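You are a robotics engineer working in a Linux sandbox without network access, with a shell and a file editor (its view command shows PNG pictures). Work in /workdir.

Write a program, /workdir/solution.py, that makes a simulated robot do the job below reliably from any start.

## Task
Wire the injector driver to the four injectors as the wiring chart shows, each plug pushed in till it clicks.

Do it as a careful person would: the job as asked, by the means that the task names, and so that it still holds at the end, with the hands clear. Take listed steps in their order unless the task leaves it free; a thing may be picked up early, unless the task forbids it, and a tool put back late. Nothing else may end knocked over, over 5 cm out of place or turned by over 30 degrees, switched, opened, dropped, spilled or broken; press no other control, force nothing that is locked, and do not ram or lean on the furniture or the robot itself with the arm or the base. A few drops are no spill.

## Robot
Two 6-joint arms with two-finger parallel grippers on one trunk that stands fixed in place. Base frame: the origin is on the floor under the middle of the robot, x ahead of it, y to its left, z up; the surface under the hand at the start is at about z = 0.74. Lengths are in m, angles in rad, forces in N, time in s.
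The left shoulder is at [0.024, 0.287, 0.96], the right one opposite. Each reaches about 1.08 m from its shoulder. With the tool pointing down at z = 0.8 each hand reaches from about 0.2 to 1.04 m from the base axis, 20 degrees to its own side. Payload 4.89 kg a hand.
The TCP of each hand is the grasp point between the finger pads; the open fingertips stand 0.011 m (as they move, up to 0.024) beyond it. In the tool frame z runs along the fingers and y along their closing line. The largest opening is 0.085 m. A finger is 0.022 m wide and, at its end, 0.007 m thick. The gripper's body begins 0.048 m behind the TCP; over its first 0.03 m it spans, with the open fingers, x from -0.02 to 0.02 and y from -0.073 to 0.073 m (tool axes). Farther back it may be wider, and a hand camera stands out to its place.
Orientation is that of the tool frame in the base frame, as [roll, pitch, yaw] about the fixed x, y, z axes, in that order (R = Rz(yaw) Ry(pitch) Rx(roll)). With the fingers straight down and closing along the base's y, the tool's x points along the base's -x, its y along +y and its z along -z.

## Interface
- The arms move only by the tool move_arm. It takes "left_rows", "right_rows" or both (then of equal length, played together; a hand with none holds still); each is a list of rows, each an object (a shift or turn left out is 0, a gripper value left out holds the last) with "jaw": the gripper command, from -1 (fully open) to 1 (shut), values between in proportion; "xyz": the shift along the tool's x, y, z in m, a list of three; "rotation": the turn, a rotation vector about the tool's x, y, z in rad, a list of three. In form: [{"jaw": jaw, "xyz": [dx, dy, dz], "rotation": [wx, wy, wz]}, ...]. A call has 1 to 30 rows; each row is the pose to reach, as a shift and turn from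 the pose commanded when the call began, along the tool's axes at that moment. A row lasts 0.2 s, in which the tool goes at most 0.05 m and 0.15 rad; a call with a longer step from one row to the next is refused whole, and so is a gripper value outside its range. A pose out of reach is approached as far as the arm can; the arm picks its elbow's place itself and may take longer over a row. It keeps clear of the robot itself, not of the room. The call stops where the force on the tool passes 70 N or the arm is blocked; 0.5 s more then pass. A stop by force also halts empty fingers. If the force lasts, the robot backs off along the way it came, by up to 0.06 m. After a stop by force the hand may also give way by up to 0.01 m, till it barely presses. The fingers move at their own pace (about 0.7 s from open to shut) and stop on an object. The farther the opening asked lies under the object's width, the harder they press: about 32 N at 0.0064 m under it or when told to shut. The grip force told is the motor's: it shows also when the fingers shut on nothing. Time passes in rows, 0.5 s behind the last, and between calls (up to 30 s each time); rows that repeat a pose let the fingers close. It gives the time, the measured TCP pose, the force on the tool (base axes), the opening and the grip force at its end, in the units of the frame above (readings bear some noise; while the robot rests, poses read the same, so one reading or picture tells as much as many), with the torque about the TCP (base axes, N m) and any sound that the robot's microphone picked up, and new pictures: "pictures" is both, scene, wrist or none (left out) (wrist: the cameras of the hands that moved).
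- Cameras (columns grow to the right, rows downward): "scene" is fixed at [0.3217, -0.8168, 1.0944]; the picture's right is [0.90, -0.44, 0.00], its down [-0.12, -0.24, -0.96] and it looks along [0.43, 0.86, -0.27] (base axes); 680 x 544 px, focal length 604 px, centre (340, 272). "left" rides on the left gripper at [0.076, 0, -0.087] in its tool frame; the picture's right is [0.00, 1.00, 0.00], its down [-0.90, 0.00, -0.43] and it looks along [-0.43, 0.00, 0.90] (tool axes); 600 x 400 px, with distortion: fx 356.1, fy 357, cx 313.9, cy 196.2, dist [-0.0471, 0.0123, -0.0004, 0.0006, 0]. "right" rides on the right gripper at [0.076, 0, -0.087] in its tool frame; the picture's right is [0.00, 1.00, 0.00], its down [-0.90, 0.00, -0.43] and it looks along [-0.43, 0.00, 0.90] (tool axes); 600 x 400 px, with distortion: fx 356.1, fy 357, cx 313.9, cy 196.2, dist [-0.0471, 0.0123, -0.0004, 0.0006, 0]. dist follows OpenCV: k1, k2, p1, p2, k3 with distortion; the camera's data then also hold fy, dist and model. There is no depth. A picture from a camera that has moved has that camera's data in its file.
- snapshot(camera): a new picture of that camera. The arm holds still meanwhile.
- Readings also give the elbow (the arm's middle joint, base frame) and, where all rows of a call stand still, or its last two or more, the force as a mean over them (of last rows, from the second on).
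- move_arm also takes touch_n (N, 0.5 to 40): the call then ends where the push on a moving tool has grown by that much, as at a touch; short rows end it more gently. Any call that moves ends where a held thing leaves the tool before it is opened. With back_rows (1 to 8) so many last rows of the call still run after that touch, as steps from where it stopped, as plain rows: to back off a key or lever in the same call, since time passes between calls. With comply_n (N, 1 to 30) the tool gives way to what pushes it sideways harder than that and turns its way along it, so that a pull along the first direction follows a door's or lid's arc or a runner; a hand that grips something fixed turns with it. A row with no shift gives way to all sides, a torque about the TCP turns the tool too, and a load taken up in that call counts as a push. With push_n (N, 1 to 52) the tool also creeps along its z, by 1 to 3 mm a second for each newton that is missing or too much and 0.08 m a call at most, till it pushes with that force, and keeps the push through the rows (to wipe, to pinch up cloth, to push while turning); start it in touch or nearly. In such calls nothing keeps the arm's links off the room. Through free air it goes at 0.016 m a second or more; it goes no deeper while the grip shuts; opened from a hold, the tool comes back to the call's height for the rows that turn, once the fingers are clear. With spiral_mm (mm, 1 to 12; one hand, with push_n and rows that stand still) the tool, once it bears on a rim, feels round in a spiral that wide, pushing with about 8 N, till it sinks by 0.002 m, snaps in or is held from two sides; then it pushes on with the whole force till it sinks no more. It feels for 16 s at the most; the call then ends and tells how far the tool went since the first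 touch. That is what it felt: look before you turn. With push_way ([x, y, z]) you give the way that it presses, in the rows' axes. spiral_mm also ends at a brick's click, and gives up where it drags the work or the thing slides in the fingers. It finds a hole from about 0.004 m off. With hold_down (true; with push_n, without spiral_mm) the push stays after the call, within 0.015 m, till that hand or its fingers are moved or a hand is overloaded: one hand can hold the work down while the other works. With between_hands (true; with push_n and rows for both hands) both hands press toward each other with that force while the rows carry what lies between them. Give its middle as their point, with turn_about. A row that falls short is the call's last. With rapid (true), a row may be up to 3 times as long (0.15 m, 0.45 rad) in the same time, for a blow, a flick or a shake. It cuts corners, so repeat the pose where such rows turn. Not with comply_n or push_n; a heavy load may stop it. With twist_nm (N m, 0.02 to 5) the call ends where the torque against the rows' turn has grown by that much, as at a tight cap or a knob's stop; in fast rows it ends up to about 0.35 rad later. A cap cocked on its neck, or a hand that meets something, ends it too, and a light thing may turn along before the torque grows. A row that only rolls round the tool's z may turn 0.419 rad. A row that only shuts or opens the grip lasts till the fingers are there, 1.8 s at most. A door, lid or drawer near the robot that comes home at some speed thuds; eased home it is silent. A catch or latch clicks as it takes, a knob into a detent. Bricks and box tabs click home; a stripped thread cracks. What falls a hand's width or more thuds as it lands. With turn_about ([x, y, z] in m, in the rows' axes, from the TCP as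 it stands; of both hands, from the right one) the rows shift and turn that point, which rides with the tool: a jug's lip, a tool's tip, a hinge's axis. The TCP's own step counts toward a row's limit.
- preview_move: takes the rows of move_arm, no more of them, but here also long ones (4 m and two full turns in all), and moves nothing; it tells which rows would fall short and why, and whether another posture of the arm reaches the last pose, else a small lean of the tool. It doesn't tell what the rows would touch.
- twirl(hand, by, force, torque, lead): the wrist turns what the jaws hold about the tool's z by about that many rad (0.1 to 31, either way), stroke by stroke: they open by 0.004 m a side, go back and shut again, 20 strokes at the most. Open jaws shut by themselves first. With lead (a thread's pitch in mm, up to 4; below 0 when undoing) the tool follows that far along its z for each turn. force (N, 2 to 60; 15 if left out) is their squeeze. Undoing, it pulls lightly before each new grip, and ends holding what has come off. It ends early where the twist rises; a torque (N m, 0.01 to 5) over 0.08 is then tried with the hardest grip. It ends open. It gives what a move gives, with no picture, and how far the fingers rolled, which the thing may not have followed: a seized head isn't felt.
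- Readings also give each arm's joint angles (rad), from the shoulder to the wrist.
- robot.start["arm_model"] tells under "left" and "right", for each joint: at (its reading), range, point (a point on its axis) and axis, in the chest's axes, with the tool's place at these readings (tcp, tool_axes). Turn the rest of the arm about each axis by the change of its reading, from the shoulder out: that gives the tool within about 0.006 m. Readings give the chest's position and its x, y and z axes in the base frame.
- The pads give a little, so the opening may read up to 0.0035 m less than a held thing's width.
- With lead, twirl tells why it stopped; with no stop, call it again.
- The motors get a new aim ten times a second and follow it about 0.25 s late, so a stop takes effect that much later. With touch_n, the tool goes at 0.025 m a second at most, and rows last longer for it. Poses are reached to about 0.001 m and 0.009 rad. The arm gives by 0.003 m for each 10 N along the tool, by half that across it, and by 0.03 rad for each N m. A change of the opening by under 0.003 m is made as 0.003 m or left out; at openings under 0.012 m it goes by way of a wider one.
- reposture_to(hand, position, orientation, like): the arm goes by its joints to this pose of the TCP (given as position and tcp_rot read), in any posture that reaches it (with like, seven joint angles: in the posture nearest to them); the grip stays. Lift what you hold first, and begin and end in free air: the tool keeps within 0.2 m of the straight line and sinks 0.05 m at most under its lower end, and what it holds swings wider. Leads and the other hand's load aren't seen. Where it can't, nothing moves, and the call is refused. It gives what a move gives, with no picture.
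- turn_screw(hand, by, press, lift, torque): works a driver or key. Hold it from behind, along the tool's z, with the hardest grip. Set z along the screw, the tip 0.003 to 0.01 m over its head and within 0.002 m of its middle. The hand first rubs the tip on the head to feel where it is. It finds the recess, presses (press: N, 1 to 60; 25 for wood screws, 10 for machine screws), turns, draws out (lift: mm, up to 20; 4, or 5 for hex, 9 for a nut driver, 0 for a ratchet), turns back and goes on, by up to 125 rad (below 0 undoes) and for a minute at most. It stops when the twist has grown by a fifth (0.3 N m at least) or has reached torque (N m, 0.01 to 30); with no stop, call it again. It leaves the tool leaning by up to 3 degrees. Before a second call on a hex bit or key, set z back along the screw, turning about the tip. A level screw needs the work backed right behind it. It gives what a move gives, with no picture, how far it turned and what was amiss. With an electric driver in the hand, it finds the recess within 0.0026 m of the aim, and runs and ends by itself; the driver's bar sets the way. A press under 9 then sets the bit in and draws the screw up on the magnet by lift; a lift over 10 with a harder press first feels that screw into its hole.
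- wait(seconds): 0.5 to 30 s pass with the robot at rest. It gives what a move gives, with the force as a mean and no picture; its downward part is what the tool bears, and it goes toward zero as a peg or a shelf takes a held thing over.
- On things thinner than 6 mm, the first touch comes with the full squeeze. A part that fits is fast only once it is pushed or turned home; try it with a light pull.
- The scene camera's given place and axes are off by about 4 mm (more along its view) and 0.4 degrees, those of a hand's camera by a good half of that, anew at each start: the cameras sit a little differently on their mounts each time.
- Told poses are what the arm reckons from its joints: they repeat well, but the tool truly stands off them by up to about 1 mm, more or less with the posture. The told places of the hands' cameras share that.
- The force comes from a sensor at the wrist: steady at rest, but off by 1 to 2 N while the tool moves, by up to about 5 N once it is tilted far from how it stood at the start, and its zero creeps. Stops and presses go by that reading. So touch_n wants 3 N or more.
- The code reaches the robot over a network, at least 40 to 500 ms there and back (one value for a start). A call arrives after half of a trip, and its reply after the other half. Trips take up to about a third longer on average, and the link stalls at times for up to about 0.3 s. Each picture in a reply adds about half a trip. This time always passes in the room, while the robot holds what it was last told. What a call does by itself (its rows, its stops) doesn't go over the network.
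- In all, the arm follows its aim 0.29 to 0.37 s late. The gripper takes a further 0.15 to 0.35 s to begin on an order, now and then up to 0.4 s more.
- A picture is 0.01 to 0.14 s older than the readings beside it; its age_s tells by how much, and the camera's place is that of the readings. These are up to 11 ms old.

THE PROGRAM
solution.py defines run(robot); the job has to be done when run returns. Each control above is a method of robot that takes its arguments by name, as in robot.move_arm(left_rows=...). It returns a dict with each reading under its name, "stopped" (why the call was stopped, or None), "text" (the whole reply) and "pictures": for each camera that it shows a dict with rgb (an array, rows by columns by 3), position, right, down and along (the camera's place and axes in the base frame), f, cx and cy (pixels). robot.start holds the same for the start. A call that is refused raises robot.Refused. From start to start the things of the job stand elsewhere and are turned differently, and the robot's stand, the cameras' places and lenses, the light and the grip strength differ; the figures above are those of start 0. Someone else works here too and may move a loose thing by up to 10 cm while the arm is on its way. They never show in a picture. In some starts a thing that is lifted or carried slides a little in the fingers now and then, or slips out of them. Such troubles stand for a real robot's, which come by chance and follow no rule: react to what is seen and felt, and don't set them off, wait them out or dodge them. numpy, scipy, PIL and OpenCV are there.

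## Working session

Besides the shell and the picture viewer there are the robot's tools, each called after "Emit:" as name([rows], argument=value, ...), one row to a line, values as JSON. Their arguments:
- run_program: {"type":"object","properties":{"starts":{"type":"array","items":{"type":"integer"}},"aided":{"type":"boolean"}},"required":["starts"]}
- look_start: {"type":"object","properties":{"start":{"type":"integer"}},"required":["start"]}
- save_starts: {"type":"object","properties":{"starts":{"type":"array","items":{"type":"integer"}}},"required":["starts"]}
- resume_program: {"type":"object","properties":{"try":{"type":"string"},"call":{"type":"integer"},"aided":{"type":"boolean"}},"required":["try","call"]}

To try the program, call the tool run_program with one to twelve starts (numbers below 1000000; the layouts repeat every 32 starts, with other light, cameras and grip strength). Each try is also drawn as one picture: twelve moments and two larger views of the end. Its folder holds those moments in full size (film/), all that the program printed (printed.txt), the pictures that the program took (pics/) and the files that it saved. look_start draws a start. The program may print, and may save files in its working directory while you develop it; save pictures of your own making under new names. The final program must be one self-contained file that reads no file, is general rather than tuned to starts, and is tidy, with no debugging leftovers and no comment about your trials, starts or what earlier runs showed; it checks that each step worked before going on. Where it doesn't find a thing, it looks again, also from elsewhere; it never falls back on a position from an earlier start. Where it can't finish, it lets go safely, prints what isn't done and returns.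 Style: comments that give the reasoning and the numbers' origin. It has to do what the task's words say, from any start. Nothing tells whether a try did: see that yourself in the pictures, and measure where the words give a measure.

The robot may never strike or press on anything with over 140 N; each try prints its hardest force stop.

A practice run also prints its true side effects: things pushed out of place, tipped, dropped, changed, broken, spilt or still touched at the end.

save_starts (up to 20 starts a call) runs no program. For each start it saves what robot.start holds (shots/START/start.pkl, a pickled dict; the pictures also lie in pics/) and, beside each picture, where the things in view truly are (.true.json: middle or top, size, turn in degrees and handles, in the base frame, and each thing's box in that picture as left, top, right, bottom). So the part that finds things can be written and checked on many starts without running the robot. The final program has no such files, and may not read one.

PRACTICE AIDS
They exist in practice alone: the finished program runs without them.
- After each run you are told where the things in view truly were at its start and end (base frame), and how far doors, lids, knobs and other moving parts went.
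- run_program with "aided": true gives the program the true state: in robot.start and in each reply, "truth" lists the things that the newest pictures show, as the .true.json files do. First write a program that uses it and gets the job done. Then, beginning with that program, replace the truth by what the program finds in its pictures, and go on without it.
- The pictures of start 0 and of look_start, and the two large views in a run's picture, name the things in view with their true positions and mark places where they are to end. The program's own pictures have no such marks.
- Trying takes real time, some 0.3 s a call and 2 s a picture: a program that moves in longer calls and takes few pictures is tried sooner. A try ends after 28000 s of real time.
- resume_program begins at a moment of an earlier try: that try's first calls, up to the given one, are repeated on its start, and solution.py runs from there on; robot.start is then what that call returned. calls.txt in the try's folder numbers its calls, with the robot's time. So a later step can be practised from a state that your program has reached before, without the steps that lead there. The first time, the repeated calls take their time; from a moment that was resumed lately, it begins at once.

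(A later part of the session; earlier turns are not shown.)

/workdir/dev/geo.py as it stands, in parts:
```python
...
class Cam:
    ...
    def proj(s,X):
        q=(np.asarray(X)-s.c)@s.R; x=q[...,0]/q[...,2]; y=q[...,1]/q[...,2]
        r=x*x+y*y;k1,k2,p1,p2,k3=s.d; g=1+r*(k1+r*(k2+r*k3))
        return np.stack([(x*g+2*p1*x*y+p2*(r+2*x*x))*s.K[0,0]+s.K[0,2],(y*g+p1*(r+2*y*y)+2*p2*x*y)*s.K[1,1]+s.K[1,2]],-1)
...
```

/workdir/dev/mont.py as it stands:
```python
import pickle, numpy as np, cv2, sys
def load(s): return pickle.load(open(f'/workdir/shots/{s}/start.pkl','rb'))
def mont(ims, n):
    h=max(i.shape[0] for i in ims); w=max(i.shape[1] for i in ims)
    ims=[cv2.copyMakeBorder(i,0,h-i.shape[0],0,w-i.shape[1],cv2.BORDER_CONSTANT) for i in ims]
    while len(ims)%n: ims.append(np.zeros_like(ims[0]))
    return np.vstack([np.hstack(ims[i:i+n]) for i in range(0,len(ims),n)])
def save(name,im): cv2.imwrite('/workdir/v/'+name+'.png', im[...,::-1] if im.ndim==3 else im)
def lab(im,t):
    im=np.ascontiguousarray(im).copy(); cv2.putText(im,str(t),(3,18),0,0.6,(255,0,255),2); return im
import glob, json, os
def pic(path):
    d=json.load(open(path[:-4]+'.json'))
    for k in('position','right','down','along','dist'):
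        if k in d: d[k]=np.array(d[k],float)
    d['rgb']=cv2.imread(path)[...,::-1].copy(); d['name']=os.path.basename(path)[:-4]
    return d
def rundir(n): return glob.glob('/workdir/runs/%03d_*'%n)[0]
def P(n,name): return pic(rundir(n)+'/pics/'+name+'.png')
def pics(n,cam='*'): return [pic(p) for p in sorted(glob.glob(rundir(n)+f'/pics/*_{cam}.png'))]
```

```bash
cd /workdir/dev; df -h /workdir | tail -1; cat > m5.py <<'E'
from geo import *
from scipy import ndimage as ndi
np.set_printoptions(suppress=True,linewidth=150)
M=Rot.from_euler('xyz',[-.445,0,np.pi/2]).as_matrix(); m0=np.array([.0758,0,-.087])
def toolcam(p,x):
    q=dict(p); q['position']=m0; q['right'],q['down'],q['along']=M.T; return Cam(q,x)
def sample(im,uv): return ndi.map_coordinates(im,[uv[...,1],uv[...,0]],order=1,mode='nearest')
def model(g):
    gap,tip,cor,th,base=g; P=[];Q=[];I=[]
    for s in(-1,1):
        for k,(a,b,n,out) in enumerate([([-.011,gap,-.024],[-.011,gap,.004],14,[-1,0,0]),([-.007,gap,tip],[.007,gap,tip],8,[0,0,1]),([cor,gap+.001,.0095],[cor,gap+.006,.0095],6,[1,0,0]),([.011,gap+th,-.003],[.011,gap+th,.005],4,[0,1,0]),([-.011,gap+.0008,base],[-.011,gap+.0024,base],3,[0,0,-1])]):
            a=np.array(a)*[1,s,1];b=np.array(b)*[1,s,1]
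            for t in np.linspace(0,1,n): P.append(a+t*(b-a)); Q.append([(b-a),np.array(out)*[1,s,1]]); I.append(k)
    return np.array(P),np.array(Q),np.array(I)
def pn(c,P,Q):
    u=c.proj(P); t=c.proj(P+1e-2*Q[:,0])-u; n=t[:,::-1]*[1,-1]; n/=np.linalg.norm(n,axis=1)[:,None]
    o=c.proj(P+1e-3*Q[:,1])-u; return u,n*np.sign((o*n).sum(1))[:,None]
def fit(p,g):
    P,Q,I=model(g); G=cv2.GaussianBlur(p['rgb'].max(2).astype(np.float32),(0,0),.7)
    u,n=pn(toolcam(p,np.zeros(6)),P,Q)
    S=np.stack(np.meshgrid(np.arange(-32,33),np.arange(-32,33)),-1).reshape(-1,1,2)
    sc=np.clip(np.log((sample(G,u+S+2*n)+10)/(sample(G,u+S-2*n)+10)),-.3,.7)
    tg=u.copy()
    for m in(P[:,1]<0,P[:,1]>0): tg[m]+=S[sc[:,m].mean(1).argmax(),0]
    w=np.ones(len(u)); x=np.zeros(6)
    for it in range(3):
        r=least_squares(lambda x:np.r_[((toolcam(p,x).proj(P)-tg)*n).sum(1)*w/.3,x[:3]/.0025,x[3:]/.0045],x,x_scale=.001,loss='soft_l1',f_scale=2); x=r.x
        if it==2: break
        u,n=pn(toolcam(p,x),P,Q); ts=np.arange(-4,4.01,.25)
        pr=sample(G,u[:,None]+ts[None,:,None]*n[:,None]); gr=ndi.gaussian_filter1d(pr,3,axis=1,order=1); k=gr[:,1:-1].argmax(1)+1; i=np.arange(len(u))
        a,b,c=gr[i,k-1],gr[i,k],gr[i,k+1]; off=ts[k]+.25*np.clip(.5*(a-c)/(a-2*b+c-1e-9),-1,1); tg=u+off[:,None]*n; w=(pr[:,-1]-pr[:,0]>40)*1.
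    return x,r.fun[:-6]*.3,w,tg,n
g=np.array([.0426,.0105,.0100,.0075,-.027])
ps=[load(s)['pictures'][h] for s in range(32) for h in('left','right')]
for it in range(3):
    F=[fit(p,g) for p in ps]; X=np.array([f[0] for f in F]); I=model(g)[2]
    print(g.round(5),(X.mean(0)*1e3).round(2),(X.std(0)*1e3).round(2),[round(np.mean([f[1][I==k].sum() for f in F])/np.mean([f[2][I==k].sum() for f in F]),2) for k in range(5)],np.std([f[1] for f in F]).round(2))
    # Gauss-Newton on g with poses marginalised
    H=np.zeros((5,5));B=np.zeros(5)
    for p,(x,r,w,tg,n) in zip(ps,F):
        w=w*(abs(r)<1)
        f=lambda z:np.r_[((toolcam(p,z[:6]).proj(model(z[6:])[0])-tg)*n).sum(1)*w/.3,z[:3]/.0025,z[3:6]/.0045]
        z=np.r_[x,g]; f0=f(z); J=np.array([(f(z+1e-6*e)-f0)/1e-6 for e in np.eye(11)]).T
        Pm=np.eye(len(f0))-J[:,:6]@np.linalg.pinv(J[:,:6]); A=Pm@J[:,6:]; H+=A.T@A; B-=A.T@f0
    H[0,0]+=1/.00005**2; B[0]+=(.0426-g[0])/.00005**2
    g=g+np.linalg.solve(H,B)
for h in('left','right'):
    for p in pics(3,h)[:11]:
        x,r,w,_,_=fit(p,g); print(p['name'],(x*1e3).round(1),r.std().round(2),w.sum(),toolcam(p,x).proj([-.02,0,.019]).round(2))
E
python3 m5.py
```

```text
/dev/vda        252G  1.6G   80G   2% /
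[ 0.0426  0.0105  0.01    0.0075 -0.027 ] [ 0.18  3.73 -1.2  33.52  0.73 -0.29] [ 1.96  1.88  2.89 12.41  7.9   4.96] [np.float64(0.23), np.float64(0.06), np.float64(0.17), np.float64(0.59), np.float64(0.38)] 0.7
[ 0.0426   0.01033  0.0092   0.00686 -0.02698] [ 0.08  0.99 -0.35  4.64  1.27 -0.98] [1.63 1.37 2.73 7.04 5.35 4.23] [np.float64(0.03), np.float64(0.03), np.float64(-0.1), np.float64(0.48), np.float64(-0.08)] 0.53
[ 0.0426   0.0104   0.00914  0.00645 -0.02691] [ 0.07  0.42 -0.04 -1.08  1.29 -0.99] [1.63 1.4  2.72 6.4  5.22 4.28] [np.float64(-0.06), np.float64(-0.02), np.float64(-0.06), np.float64(-0.03), np.float64(-0.08)] 0.41
000_left [ 0.  -0.6 -5.1  0.  -0.3 -1.6] 0.07 68.0 [313.75 299.99]
001_left [ 0.4 -0.7 -5.1 -0.5 -2.6 -0.5] 0.46 65.0 [313.78 300.03]
002_left [ 0.1 -0.8 -5.1 -0.9 -1.3 -2. ] 0.53 64.0 [313.8  299.98]
003_left [ 0.2 -0.5 -5.2  1.  -1.3 -1.3] 0.39 61.0 [313.76 300.09]
004_left [-0.2 -0.7 -5.1  0.   1.3 -1.7] 0.43 60.0 [313.73 300.04]
005_left [ 0.1 -0.6 -5.1 -0.  -0.3 -1.6] 0.2 61.0 [313.72 300.04]
007_left [ 0.1 -0.5 -5.1  1.5 -0.9 -1.3] 0.28 60.0 [313.8  300.16]
009_left [-0.1 -0.4 -5.2  2.3  0.8 -2. ] 0.52 58.0 [313.67 300.2 ]
011_left [ 0.  -0.5 -5.   1.1  0.3 -0.8] 0.16 65.0 [313.71 300.25]
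012_left [ 0.  -0.5 -5.2  1.8  0.1 -1.8] 0.14 61.0 [313.7  300.18]
013_left [ 0.1 -0.7 -5.1 -0.2 -0.8 -1.3] 0.07 61.0 [313.73 300.  ]
000_right [ 2.5 -0.4  2.7 -2.3  3.4  0.1] 0.39 58.0 [306.03 304.4 ]
001_right [ 2.3 -0.2  2.6 -0.2  5.  -1.3] 0.17 56.0 [306.05 304.78]
002_right [ 2.6 -0.4  2.7 -2.1  2.5 -0.2] 0.31 60.0 [306.12 304.46]
003_right [ 3.1 -0.4  2.6 -3.4  0.   2.7] 0.53 57.0 [306.1  304.02]
004_right [ 2.7 -0.3  2.7 -1.3  2.3  0.3] 0.56 62.0 [306.11 304.55]
008_right [ 2.3 -0.3  2.6 -1.6  4.6 -1.4] 0.3 61.0 [306.09 304.42]
009_right [ 5.8  1.2  0.4 -1.2 -7.4 32.4] 0.2 42.0 [304.74 299.39]
011_right [ 2.7 -0.5  2.7 -3.2  2.4  0.2] 0.31 60.0 [306.06 304.33]
012_right [ 2.6 -0.4  2.7 -2.1  3.  -0.2] 0.07 56.0 [306.03 304.46]
013_right [ 2.5 -0.4  2.7 -2.1  3.4 -0.3] 0.07 62.0 [306.06 304.44]
014_right [ -9.1 -11.1  -7.1   0.7   0.5   2.1] 0.62 8.0 [336.42 324.24]
```

```bash
mkdir -p /workdir/src && cd /workdir/src && cat > a_base.py <<'E'
"""Wire the injector driver to the four injectors as the wiring chart shows.

Both hand cameras are first calibrated on their own fingers. They then find the two rows of
sockets and read the chart. Lead by lead, the left hand takes the round plug and the right hand
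the square one; each plug is lined up with its socket by sight, pushed in till it clicks and
tried with a light pull. A last look checks all eight plugs.

Lengths are in m, angles in rad, forces in N. Sizes of the parts were measured in calibrated
close-up pictures; those of the robot come from its description.
"""
import itertools
from dataclasses import dataclass, field

import cv2
import numpy as np
from scipy import ndimage
from scipy.optimize import least_squares
from scipy.spatial import cKDTree
from scipy.spatial.transform import Rotation

# ---------------------------------------------------------------- geometry

X, Y, Z = np.eye(3)
DEG = np.pi / 180
HANDS = ("left", "right")
BENCH_GUESS = 0.74          # from the robot's description; the sockets' height refines it


def turn(vector):
    return Rotation.from_rotvec(vector).as_matrix()


def unit(v):
    return v / np.maximum(np.linalg.norm(v, axis=-1, keepdims=True), 1e-12)


def wrap(angle):
    return (angle + np.pi) % (2 * np.pi) - np.pi


class Pose:
    """A rigid frame: origin p and axes R (columns)."""

    def __init__(self, p=(0, 0, 0), R=np.eye(3)):
        self.p, self.R = np.array(p, float), np.array(R, float)

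    def __call__(self, points):
        return np.asarray(points) @ self.R.T + self.p

    def __mul__(self, other):
        return Pose(self(other.p), self.R @ other.R)

    def local(self, points):
        return (np.asarray(points) - self.p) @ self.R

    def inverse(self):
        return Pose(-self.p @ self.R, self.R.T)

    def moved(self, shift):
        return Pose(self.p + shift, self.R)

    def nudged(self, step):
        """Shifted by step[:3] and turned by step[3:], both in its own axes."""
        return self * Pose(step[:3], turn(step[3:]))

    def step_to(self, other):
        return np.r_[self.local(other.p), Rotation.from_matrix(self.R.T @ other.R).as_rotvec()]

    @property
    def heading(self):
        return np.arctan2(self.R[1, 0], self.R[0, 0])


def level(p, heading):
    return Pose(p, turn(heading * Z))


def tool_axes(heading=0.0, pitch=0.0, roll=0.0):
    """Fingers down and the camera looking along heading; pitch swings the fingertips ahead,
    roll swings them to the left."""
    return turn(heading * Z) @ turn(roll * X) @ turn(-pitch * Y) @ np.diag([-1.0, 1.0, -1.0])


# ---------------------------------------------------------------- cameras

# A hand camera's place and axes (right, down, along) in its tool frame, as described.
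NOMINAL_MOUNT = Pose([0.0758, 0, -0.087], Rotation.from_euler("xyz", [-0.445, 0, np.pi / 2]).as_matrix())


def camera_at(place, heading=0.0, pitch=0.0):
    """The tool pose that puts its camera at this place."""
    axes = tool_axes(heading, pitch)
    return Pose(np.asarray(place) - axes @ NOMINAL_MOUNT.p, axes)


def sample(image, pixels):
    return ndimage.map_coordinates(image, [pixels[..., 1], pixels[..., 0]], order=1, mode="nearest")


def peak_offset(before, at, after):
    """Where the parabola through three equally spaced values peaks."""
    return np.clip(0.5 * (before - after) / np.minimum(before - 2 * at + after, -1e-9), -1, 1)


class View:
    """A picture with the pose of the camera that took it."""

    def __init__(self, picture, camera, white=(1, 1, 1)):
        self.picture, self.camera, self.white = picture, camera, white
        self.rgb = np.asarray(picture["rgb"], np.float32) / np.float32(white)
        self.grey = self.rgb.mean(2)
        self.K = np.array([[picture["f"], 0, picture["cx"]],
                           [0, picture.get("fy", picture["f"]), picture["cy"]], [0, 0, 1]])
        self.dist = np.array(picture.get("dist", np.zeros(5)), float)

    def project(self, points, camera=None):
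        q = (camera or self.camera).local(points)
        depth = np.maximum(q[..., 2], 1e-4)
        x, y = np.clip(q[..., 0] / depth, -3, 3), np.clip(q[..., 1] / depth, -3, 3)
        k1, k2, p1, p2, k3 = self.dist
        r = x * x + y * y
        gain = 1 + r * (k1 + r * (k2 + r * k3))
        u = x * gain + 2 * p1 * x * y + p2 * (r + 2 * x * x)
        v = y * gain + p1 * (r + 2 * y * y) + 2 * p2 * x * y
        return np.stack([u * self.K[0, 0] + self.K[0, 2], v * self.K[1, 1] + self.K[1, 2]], -1)

    def rays(self, pixels):
        q = cv2.undistortPoints(np.array(pixels, float).reshape(-1, 1, 2), self.K, self.dist)[:, 0]
        return np.c_[q, np.ones(len(q))] @ self.camera.R.T

    def on_plane(self, pixels, point, normal=Z):
        rays = self.rays(pixels)
        return self.camera.p + rays * ((point - self.camera.p) @ normal / (rays @ normal))[:, None]

    def resample(self, image, points):
        """The image's values at a grid of points in space; 0 outside the picture."""
        pixels = self.project(points).astype(np.float32)
        return cv2.remap(image, pixels[..., 0], pixels[..., 1], cv2.INTER_LINEAR)


def find_edges(image, pixels, normals, reach):
    """The steepest rise of the image along each normal: its pixel and its slope."""
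    steps = np.arange(-reach - 1, reach + 1.01, 0.25)
    profile = sample(image, pixels[:, None] + steps[:, None] * normals[:, None])
    slope = 4 * ndimage.gaussian_filter1d(profile, 3, axis=1, order=1, mode="nearest")
    i, k = np.arange(len(pixels)), slope[:, 4:-4].argmax(1) + 4
    offset = steps[k] + 0.25 * peak_offset(slope[i, k - 1], slope[i, k], slope[i, k + 1])
    return pixels + offset[:, None] * normals, slope[i, k]


def finger_outline(opening):
    """Points on the outline of the open finger pads (tool frame), the edges' directions and
    their outer sides. A pad is 22 x 37.3 x 6.5 mm, with rounded corners at its tip."""
    y = opening / 2
    edges = [([-0.011, y, -0.024], [-0.011, y, 0.004], 14, -X),
             ([-0.007, y, 0.0104], [0.007, y, 0.0104], 8, Z),
             ([0.00914, y + 0.001, 0.0095], [0.00914, y + 0.0055, 0.0095], 6, X),
             ([0.011, y + 0.00645, -0.003], [0.011, y + 0.00645, 0.005], 4, Y),
             ([-0.011, y + 0.0008, -0.0269], [-0.011, y + 0.0024, -0.0269], 3, -Z)]
    rows = [np.array([point, np.subtract(b, a), outside]) * [1, side, 1]
            for side in (-1, 1) for a, b, count, outside in edges for point in np.linspace(a, b, count)]
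    return np.array(rows).transpose(1, 0, 2)


def calibrate_mount(picture, opening):
    """The camera's true pose in the tool frame, from where it sees the open fingers, and the
    share of their outline that agrees. Mounts are off by some 2.5 mm and 0.25 degrees."""
    view = View(picture, NOMINAL_MOUNT)
    bright = cv2.GaussianBlur(view.rgb.max(2), (0, 0), 0.7)
    points, along, outside = finger_outline(opening)
    pixels = view.project(points)
    normals = unit((view.project(points + 0.01 * along) - pixels)[:, ::-1] * [1, -1])
    normals *= np.sign(((view.project(points + 0.001 * outside) - pixels) * normals).sum(1))[:, None]

    shifts = np.mgrid[-32:33, -32:33].reshape(2, -1).T[:, None]
    contrast = np.log((sample(bright, pixels + shifts + 2 * normals) + 10)
                      / (sample(bright, pixels + shifts - 2 * normals) + 10)).clip(-0.3, 0.7)
    found, weight, step = pixels.copy(), np.ones(len(pixels)), np.zeros(6)
    for finger in (points[:, 1] < 0, points[:, 1] > 0):
        found[finger] += shifts[contrast[:, finger].mean(1).argmax(), 0]

    def miss(step):
        return ((view.project(points, NOMINAL_MOUNT.nudged(step)) - found) * normals).sum(1)

    spread = np.repeat([0.0025, 0.004], 3)
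    for loss, reach in (("soft_l1", 4), ("soft_l1", 2), ("cauchy", 2)):
        step = least_squares(lambda s: np.r_[miss(s) * weight / 0.25, s / spread], step,
                             x_scale=0.001, loss=loss, f_scale=1.5).x
        found, slope = find_edges(bright, view.project(points, NOMINAL_MOUNT.nudged(step)), normals, reach)
        weight = slope > 10
    return NOMINAL_MOUNT.nudged(step), np.mean(weight & (abs(miss(step)) < 0.5))


E
cat > b_sockets.py <<'E'
# ---------------------------------------------------------------- sockets

@dataclass(frozen=True)
class Kind:
    """One end of a lead, and the row of sockets that takes it."""
    name: str
    hand: str
    labels: str         # printed by the sockets, from the robot's left to its right
    pitch: float        # from socket to socket
    height: float       # of the sockets over the bench
    width: float        # of the plug's body


ROUND = Kind("round", "left", "ABCD", 0.048, 0.044, 0.016)
SQUARE = Kind("square", "right", "1234", 0.054, 0.129, 0.018)
KINDS = (SQUARE, ROUND)


def socket_poses(kind, row):
    """The four sockets of a row. Like the row's, their x points into the face."""
    return [row.moved(row.R[:, 1] * kind.pitch * (1.5 - i)) for i in range(4)]


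def face_grid(half, step):
    ticks = np.arange(-round(half / step), round(half / step) + 1) * step
    return ticks[None, :, None] * Y + ticks[:, None, None] * Z


def socket_pattern(kind, grid):
    """How a socket looks: a dark 9.5 mm hole in a grey panel, or a black 13.4 x 8 mm slot with
    a darker lip in a light 22 x 18 mm plate on a black head."""
    y, z = abs(grid[..., 1]), abs(grid[..., 2])

    def inside(distance):
        return np.clip(0.5 - distance / 0.0008, 0, 1)

    if kind is ROUND:
        return np.float32(1 - inside(np.hypot(y, z) - 0.00475))
    return np.float32(inside(np.maximum(y - 0.011, z - 0.009))
                      - 0.3 * inside(np.maximum(y - 0.0077, z - 0.005))
                      - 0.8 * inside(np.maximum(y - 0.0067, z - 0.004)))


def match_socket(view, kind, socket, reach=0.004, half=0.009):
    """The pixel of the socket expected at this pose, and how well it matches (up to 1)."""
    step = 0.0004
    pattern = socket_pattern(kind, face_grid(half, step))
    patch = view.resample(view.grey, socket(face_grid(half + reach, step)))
    score = cv2.matchTemplate(patch, pattern, cv2.TM_CCOEFF_NORMED)
    i, j = np.add(np.unravel_index(score[1:-1, 1:-1].argmax(), score[1:-1, 1:-1].shape), 1)
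    middle = len(score) // 2
    y, z = j - middle + peak_offset(*score[i, j - 1:j + 2]), i - middle + peak_offset(*score[i - 1:i + 2, j])
    return view.project(socket([0, y * step, z * step])), float(score[i, j])


def find_row(view, kind):
    """A first pose for a row: four dark spots like its sockets, in line at its height and pitch."""
    log = np.log(view.grey + 15)
    spots = []
    for size in (1.5, 2.5, 4.0):
        dark = cv2.GaussianBlur(log, (0, 0), 1.6 * size) - cv2.GaussianBlur(log, (0, 0), size)
        spots.append(np.argwhere((dark == ndimage.maximum_filter(dark, 7)) & (dark > 0.04))[:, ::-1])
    spots = np.vstack(spots)
    if len(spots) < 4:
        return None
    plane = (BENCH_GUESS + kind.height) * Z
    places, scores = [], []
    for place in view.on_plane(spots, plane):
        if 0.08 < view.camera.local(place)[2] < 0.7 and place[0] - view.camera.p[0] > 0.05:
            pixel, score = match_socket(view, kind, level(place, 0), reach=0.002, half=0.012)
            if score > 0.6:
                places.append(view.on_plane(pixel, plane)[0])
                scores.append(score)
    places, scores = np.array(places), np.array(scores)
    best, best_score = None, 0.7
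    for first, last in itertools.permutations(places, 2):
        span = first - last
        stretch = abs(np.linalg.norm(span) / (3 * kind.pitch) - 1)
        if stretch > 0.05 or unit(span)[1] < 0.8:
            continue
        near = np.linalg.norm(np.linspace(first, last, 4)[:, None] - places, axis=2) < 0.003
        score = (near * scores).max(1).mean() - stretch
        if near.any(1).all() and score > best_score:
            best, best_score = level((first + last) / 2, np.arctan2(-span[0], span[1])), score
    return best


def refine_row(views, kind, row):
    """The row's pose from several close views, or None if they don't bear it out."""
    for _ in range(2):
        seen = []
        for view in views:
            for i, socket in enumerate(socket_poses(kind, row)):
                pixel, score = match_socket(view, kind, socket, reach=0.008)
                if score > 0.8:
                    seen.append((view, i, pixel))
        if len(seen) < 6 or len({i for _, i, _ in seen}) < 4:
            return None

        def miss(x):
            sockets = socket_poses(kind, level(x[:3], x[3]))
            return np.concatenate([view.project(sockets[i].p) - pixel for view, i, pixel in seen])

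        x = least_squares(miss, np.r_[row.p, row.heading], x_scale=0.001, loss="soft_l1").x
        row = level(x[:3], x[3])
    return row if np.median(abs(miss(x))) < 2 else None


E
cat > m_motion.py <<'E'
# ---------------------------------------------------------------- the arms

FULL_OPEN = 0.085


class Arms:
    """Moves the hands to poses in the base frame and keeps their latest readings and pictures."""

    def __init__(self, robot):
        self.robot, self.reply = robot, robot.start
        self.aim = {hand: self.pose(hand) for hand in HANDS}    # rows count from the commanded pose
        self.mount = {hand: NOMINAL_MOUNT for hand in HANDS}
        self.white = {hand: (1, 1, 1) for hand in HANDS}
        self.sounds = []

    def pose(self, hand):
        axes = Rotation.from_euler("xyz", self.reply[hand + "_tcp_rot"]).as_matrix()
        return Pose(self.reply[hand + "_position"], axes)

    def force(self, hand):
        return np.array(self.reply.get(hand + "_mean force", self.reply[hand + "_contact_force"]))

    def opening(self, hand):
        return self.reply[hand + "_gripper_width"]

    def look(self, hand):
        picture = self.robot.snapshot(camera=hand)["pictures"][hand]
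        return View(picture, self.pose(hand) * self.mount[hand], self.white[hand])

    def move(self, goals, step=0.04, opening=None, rest=0, **options):
        """Take each hand of goals through its pose or its list of poses, in step with the other.
        step is the longest shift in a row, opening (by hand) sets the fingers, and rest is a
        number of still rows at the end. Tells whether the move ran to its end."""
        paths = {hand: [self.aim[hand]] + (goal if isinstance(goal, list) else [goal])
                 for hand, goal in goals.items()}
        poses = {hand: [] for hand in goals}
        for leg in range(1, max(map(len, paths.values()))):
            starts = {hand: path[min(leg, len(path)) - 1] for hand, path in paths.items()}
            steps = {hand: starts[hand].step_to(path[min(leg, len(path) - 1)]) for hand, path in paths.items()}
            count = 1 + int(max(max(np.linalg.norm(s[:3]) / step, np.linalg.norm(s[3:]) / 0.14)
                                for s in steps.values()))
            for hand in goals:
                poses[hand] += [starts[hand].nudged(steps[hand] * k / count) for k in range(1, count + 1)]
        for hand in goals:
            poses[hand] += poses[hand][-1:] * rest
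        while any(poses.values()):
            if not self.play({hand: some[:30] for hand, some in poses.items()}, opening or {}, options):
                return False
            poses = {hand: some[30:] for hand, some in poses.items()}
        return True

    def play(self, poses, opening, options):
        rows = {}
        for hand, some in poses.items():
            jaw = {"jaw": float(np.clip(1 - 2 * opening[hand] / FULL_OPEN, -1, 1))} if hand in opening else {}
            steps = [self.aim[hand].step_to(pose) for pose in some]
            rows[hand + "_rows"] = [{"xyz": s[:3].tolist(), "rotation": s[3:].tolist(), **jaw} for s in steps]
        self.reply = self.robot.move_arm(**rows, **options)
        self.sounds += [line for line in self.reply["text"].splitlines() if line.startswith("heard")]
        for hand, some in poses.items():
            # After a stop the robot goes on from where it stands, as it does when it fell short.
            short = np.linalg.norm(self.pose(hand).p - some[-1].p) > 0.012
            self.aim[hand] = self.pose(hand) if self.reply["stopped"] or short else some[-1]
        return not self.reply["stopped"]

    def hold(self, hands, opening=None, rest=2):
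        """Stand still, to let the fingers move or to read the mean force."""
        return self.move({hand: self.aim[hand] for hand in hands}, opening=opening, rest=rest)


E
cat > hooks.py <<'E'

# ---------------------------------------------------------------- DEV HOOKS
import pickle as _pk, inspect as _insp, time as _time
_LOG=[]
def _caller():
    return '/'.join(f.function for f in _insp.stack(0)[2:6][::-1] if f.function not in('move','hold','play','<dictcomp>','<listcomp>','run','_run','<module>'))
_look0=Arms.look; _play0=Arms.play
def _look(self,hand):
    v=_look0(self,hand); p=dict(v.picture); p['rgb']=cv2.imencode('.png',np.asarray(p['rgb']))[1].tobytes(); t=self.pose(hand)
    v.n=len(_LOG)
    _LOG.append(dict(n=len(_LOG),hand=hand,pic=p,tool=(t.p,t.R),mount=(self.mount[hand].p,self.mount[hand].R),white=self.white[hand],opening=self.opening(hand),tag=_caller(),truth=self.reply.get('truth'),clock=self.reply['clock']))
    _C[0]+=1
    print('  #%d [view %d %s %s]'%(_C[0],v.n,hand,_LOG[-1]['tag'].split('/')[-1])); return v
_C=[0]
def _play(self,poses,opening,options):
    r=_play0(self,poses,opening,options); R=self.reply; _C[0]+=1
    ex=[l for l in R['text'].split('\n') if not l.startswith(('clock','left_','right_','chest','left joints','right joints'))]
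    s='  #%d t%.0f %s'%(_C[0],R['clock'],_caller().split('/')[-1])
    for h in poses:
        t=self.pose(h); s+=' | %s %s e%s a%.0f F%s w%.1f'%(h[0],(t.p*1e3).round(1).tolist(),((t.p-poses[h][-1].p)*1e3).round(1).tolist(),1e3*np.linalg.norm(t.step_to(poses[h][-1])[3:]),self.force(h).round(1).tolist(),self.opening(h)*1e3)
    print(s.replace(', ',' '),*(['!!']+[e[:150] for e in ex] if ex else [])); return r
Arms.look=_look; Arms.play=_play
_run0=run
import builtins as _b, traceback as _tb
_OUT=[]
def print(*a): _OUT.append(' '.join(map(str,a)))
def run(robot):
    t=_time.process_time()
    try: _run0(robot)
    except Exception:
        print('CRASH',_tb.format_exc()); raise
    finally:
        _pk.dump(_LOG,open('views.pkl','wb')); open('log.txt','w').write('\n'.join(_OUT)+'\n')
        _b.print('\n'.join([l for l in _OUT if not l.startswith(' ')][-3:])[-400:],'| cpu %.0f'%(_time.process_time()-t))
E
cat > t_survey.py <<'E'
def run(robot):
    arms=Arms(robot)
    arms.move({'left':camera_at([0.50,0.10,1.05],0,32*DEG),'right':camera_at([0.50,-0.22,1.08],0,35*DEG)},rest=1)
    rows={}
    for kind in KINDS:
        h=kind.hand; v=arms.look(h); arms.mount[h],q=calibrate_mount(v.picture,arms.opening(h)); v.camera=arms.pose(h)*arms.mount[h]
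        rows[kind]=find_row(v,kind); print(' ',h,q,rows[kind] and (rows[kind].p,rows[kind].heading))
    V={k:[] for k in KINDS}
    for back,up,pitch in((0.13,0.17,15),(0.17,0.08,42)):
        arms.move({k.hand:camera_at(rows[k]([-back,0,up]),rows[k].heading,pitch*DEG) for k in KINDS},rest=1)
        for k in KINDS: V[k].append(arms.look(k.hand))
    for k in KINDS:
        rows[k]=refine_row(V[k],k,rows[k]); print('ROW',k.name,rows[k].p.round(4).tolist(),round(rows[k].heading,4))
    r=rows[ROUND]; mid=level((r.p+rows[SQUARE].p)/2*[1,1,0]+[0,0,0.74],r.heading)
    arms.move({'left':camera_at(mid([-0.2,0.30,0.36]),mid.heading,-10*DEG),'right':camera_at(mid([-0.08,-0.05,0.30]),mid.heading,45*DEG)},rest=1)
    arms.look('right')
    arms.move({'left':camera_at(mid([-0.2,0.22,0.36]),mid.heading,-8*DEG),'right':camera_at(mid([-0.2,-0.14,0.36]),mid.heading,-8*DEG)},rest=1)
    arms.look('left');arms.look('right')
E
cat a_base.py b_sockets.py m_motion.py t_survey.py hooks.py > ../solution.py; cd ../dev; cat > t1.py <<'E'
from mont import *
import time
exec(open('../src/a_base.py').read()+open('../src/b_sockets.py').read())
for k in KINDS:
    h=k.hand; Vs=[View(p,Pose(p['position'],np.column_stack([p['right'],p['down'],p['along']]))*NOMINAL_MOUNT.inverse()*calibrate_mount(pics(3,h)[0],.0852)[0]) for p in pics(3,h)[:9]]
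    print([round(calibrate_mount(v.picture,.0852)[1],2) for v in Vs])
    for v in Vs:
        t=time.time(); r=find_row(v,k); print(v.picture['name'],r and (r.p.round(4),round(r.heading,3)),round(time.time()-t,2))
    r=refine_row(Vs[1:3],k,find_row(Vs[1],k)); print(r.p,r.heading)
E
python3 t1.py
```

```text
[np.float64(0.81), np.float64(0.86), np.float64(0.8), np.float64(0.74), np.float64(0.83), np.float64(0.81), np.float64(0.6), np.float64(0.84), np.float64(0.81)]
000_right None 0.83
001_right (array([ 0.8165, -0.2108,  0.869 ]), np.float64(-0.0)) 1.49
002_right (array([ 0.8137, -0.2119,  0.869 ]), np.float64(0.001)) 1.03
003_right None 0.63
004_right None 0.62
008_right None 0.7
009_right None 0.91
011_right None 0.74
012_right None 0.18
[ 0.81508044 -0.21096778  0.86878837] -0.0017387913657729117
[np.float64(0.97), np.float64(0.93), np.float64(0.81), np.float64(0.86), np.float64(0.79), np.float64(0.86), np.float64(0.89), np.float64(0.81), np.float64(0.96)]
000_left (array([0.8169, 0.0799, 0.784 ]), np.float64(0.002)) 0.82
001_left (array([0.8185, 0.079 , 0.784 ]), np.float64(0.003)) 0.87
002_left (array([0.8171, 0.0794, 0.784 ]), np.float64(0.006)) 0.66
003_left (array([0.8172, 0.079 , 0.784 ]), np.float64(-0.001)) 0.63
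004_left (array([0.8171, 0.0777, 0.784 ]), np.float64(-0.0)) 0.72
005_left (array([0.817 , 0.0816, 0.784 ]), np.float64(0.004)) 0.6
007_left (array([0.8165, 0.0786, 0.784 ]), np.float64(0.002)) 0.72
009_left (array([0.8161, 0.0784, 0.784 ]), np.float64(0.002)) 0.93
011_left None 0.78
[0.81649733 0.07943872 0.78492861] 0.003456023868688129
```

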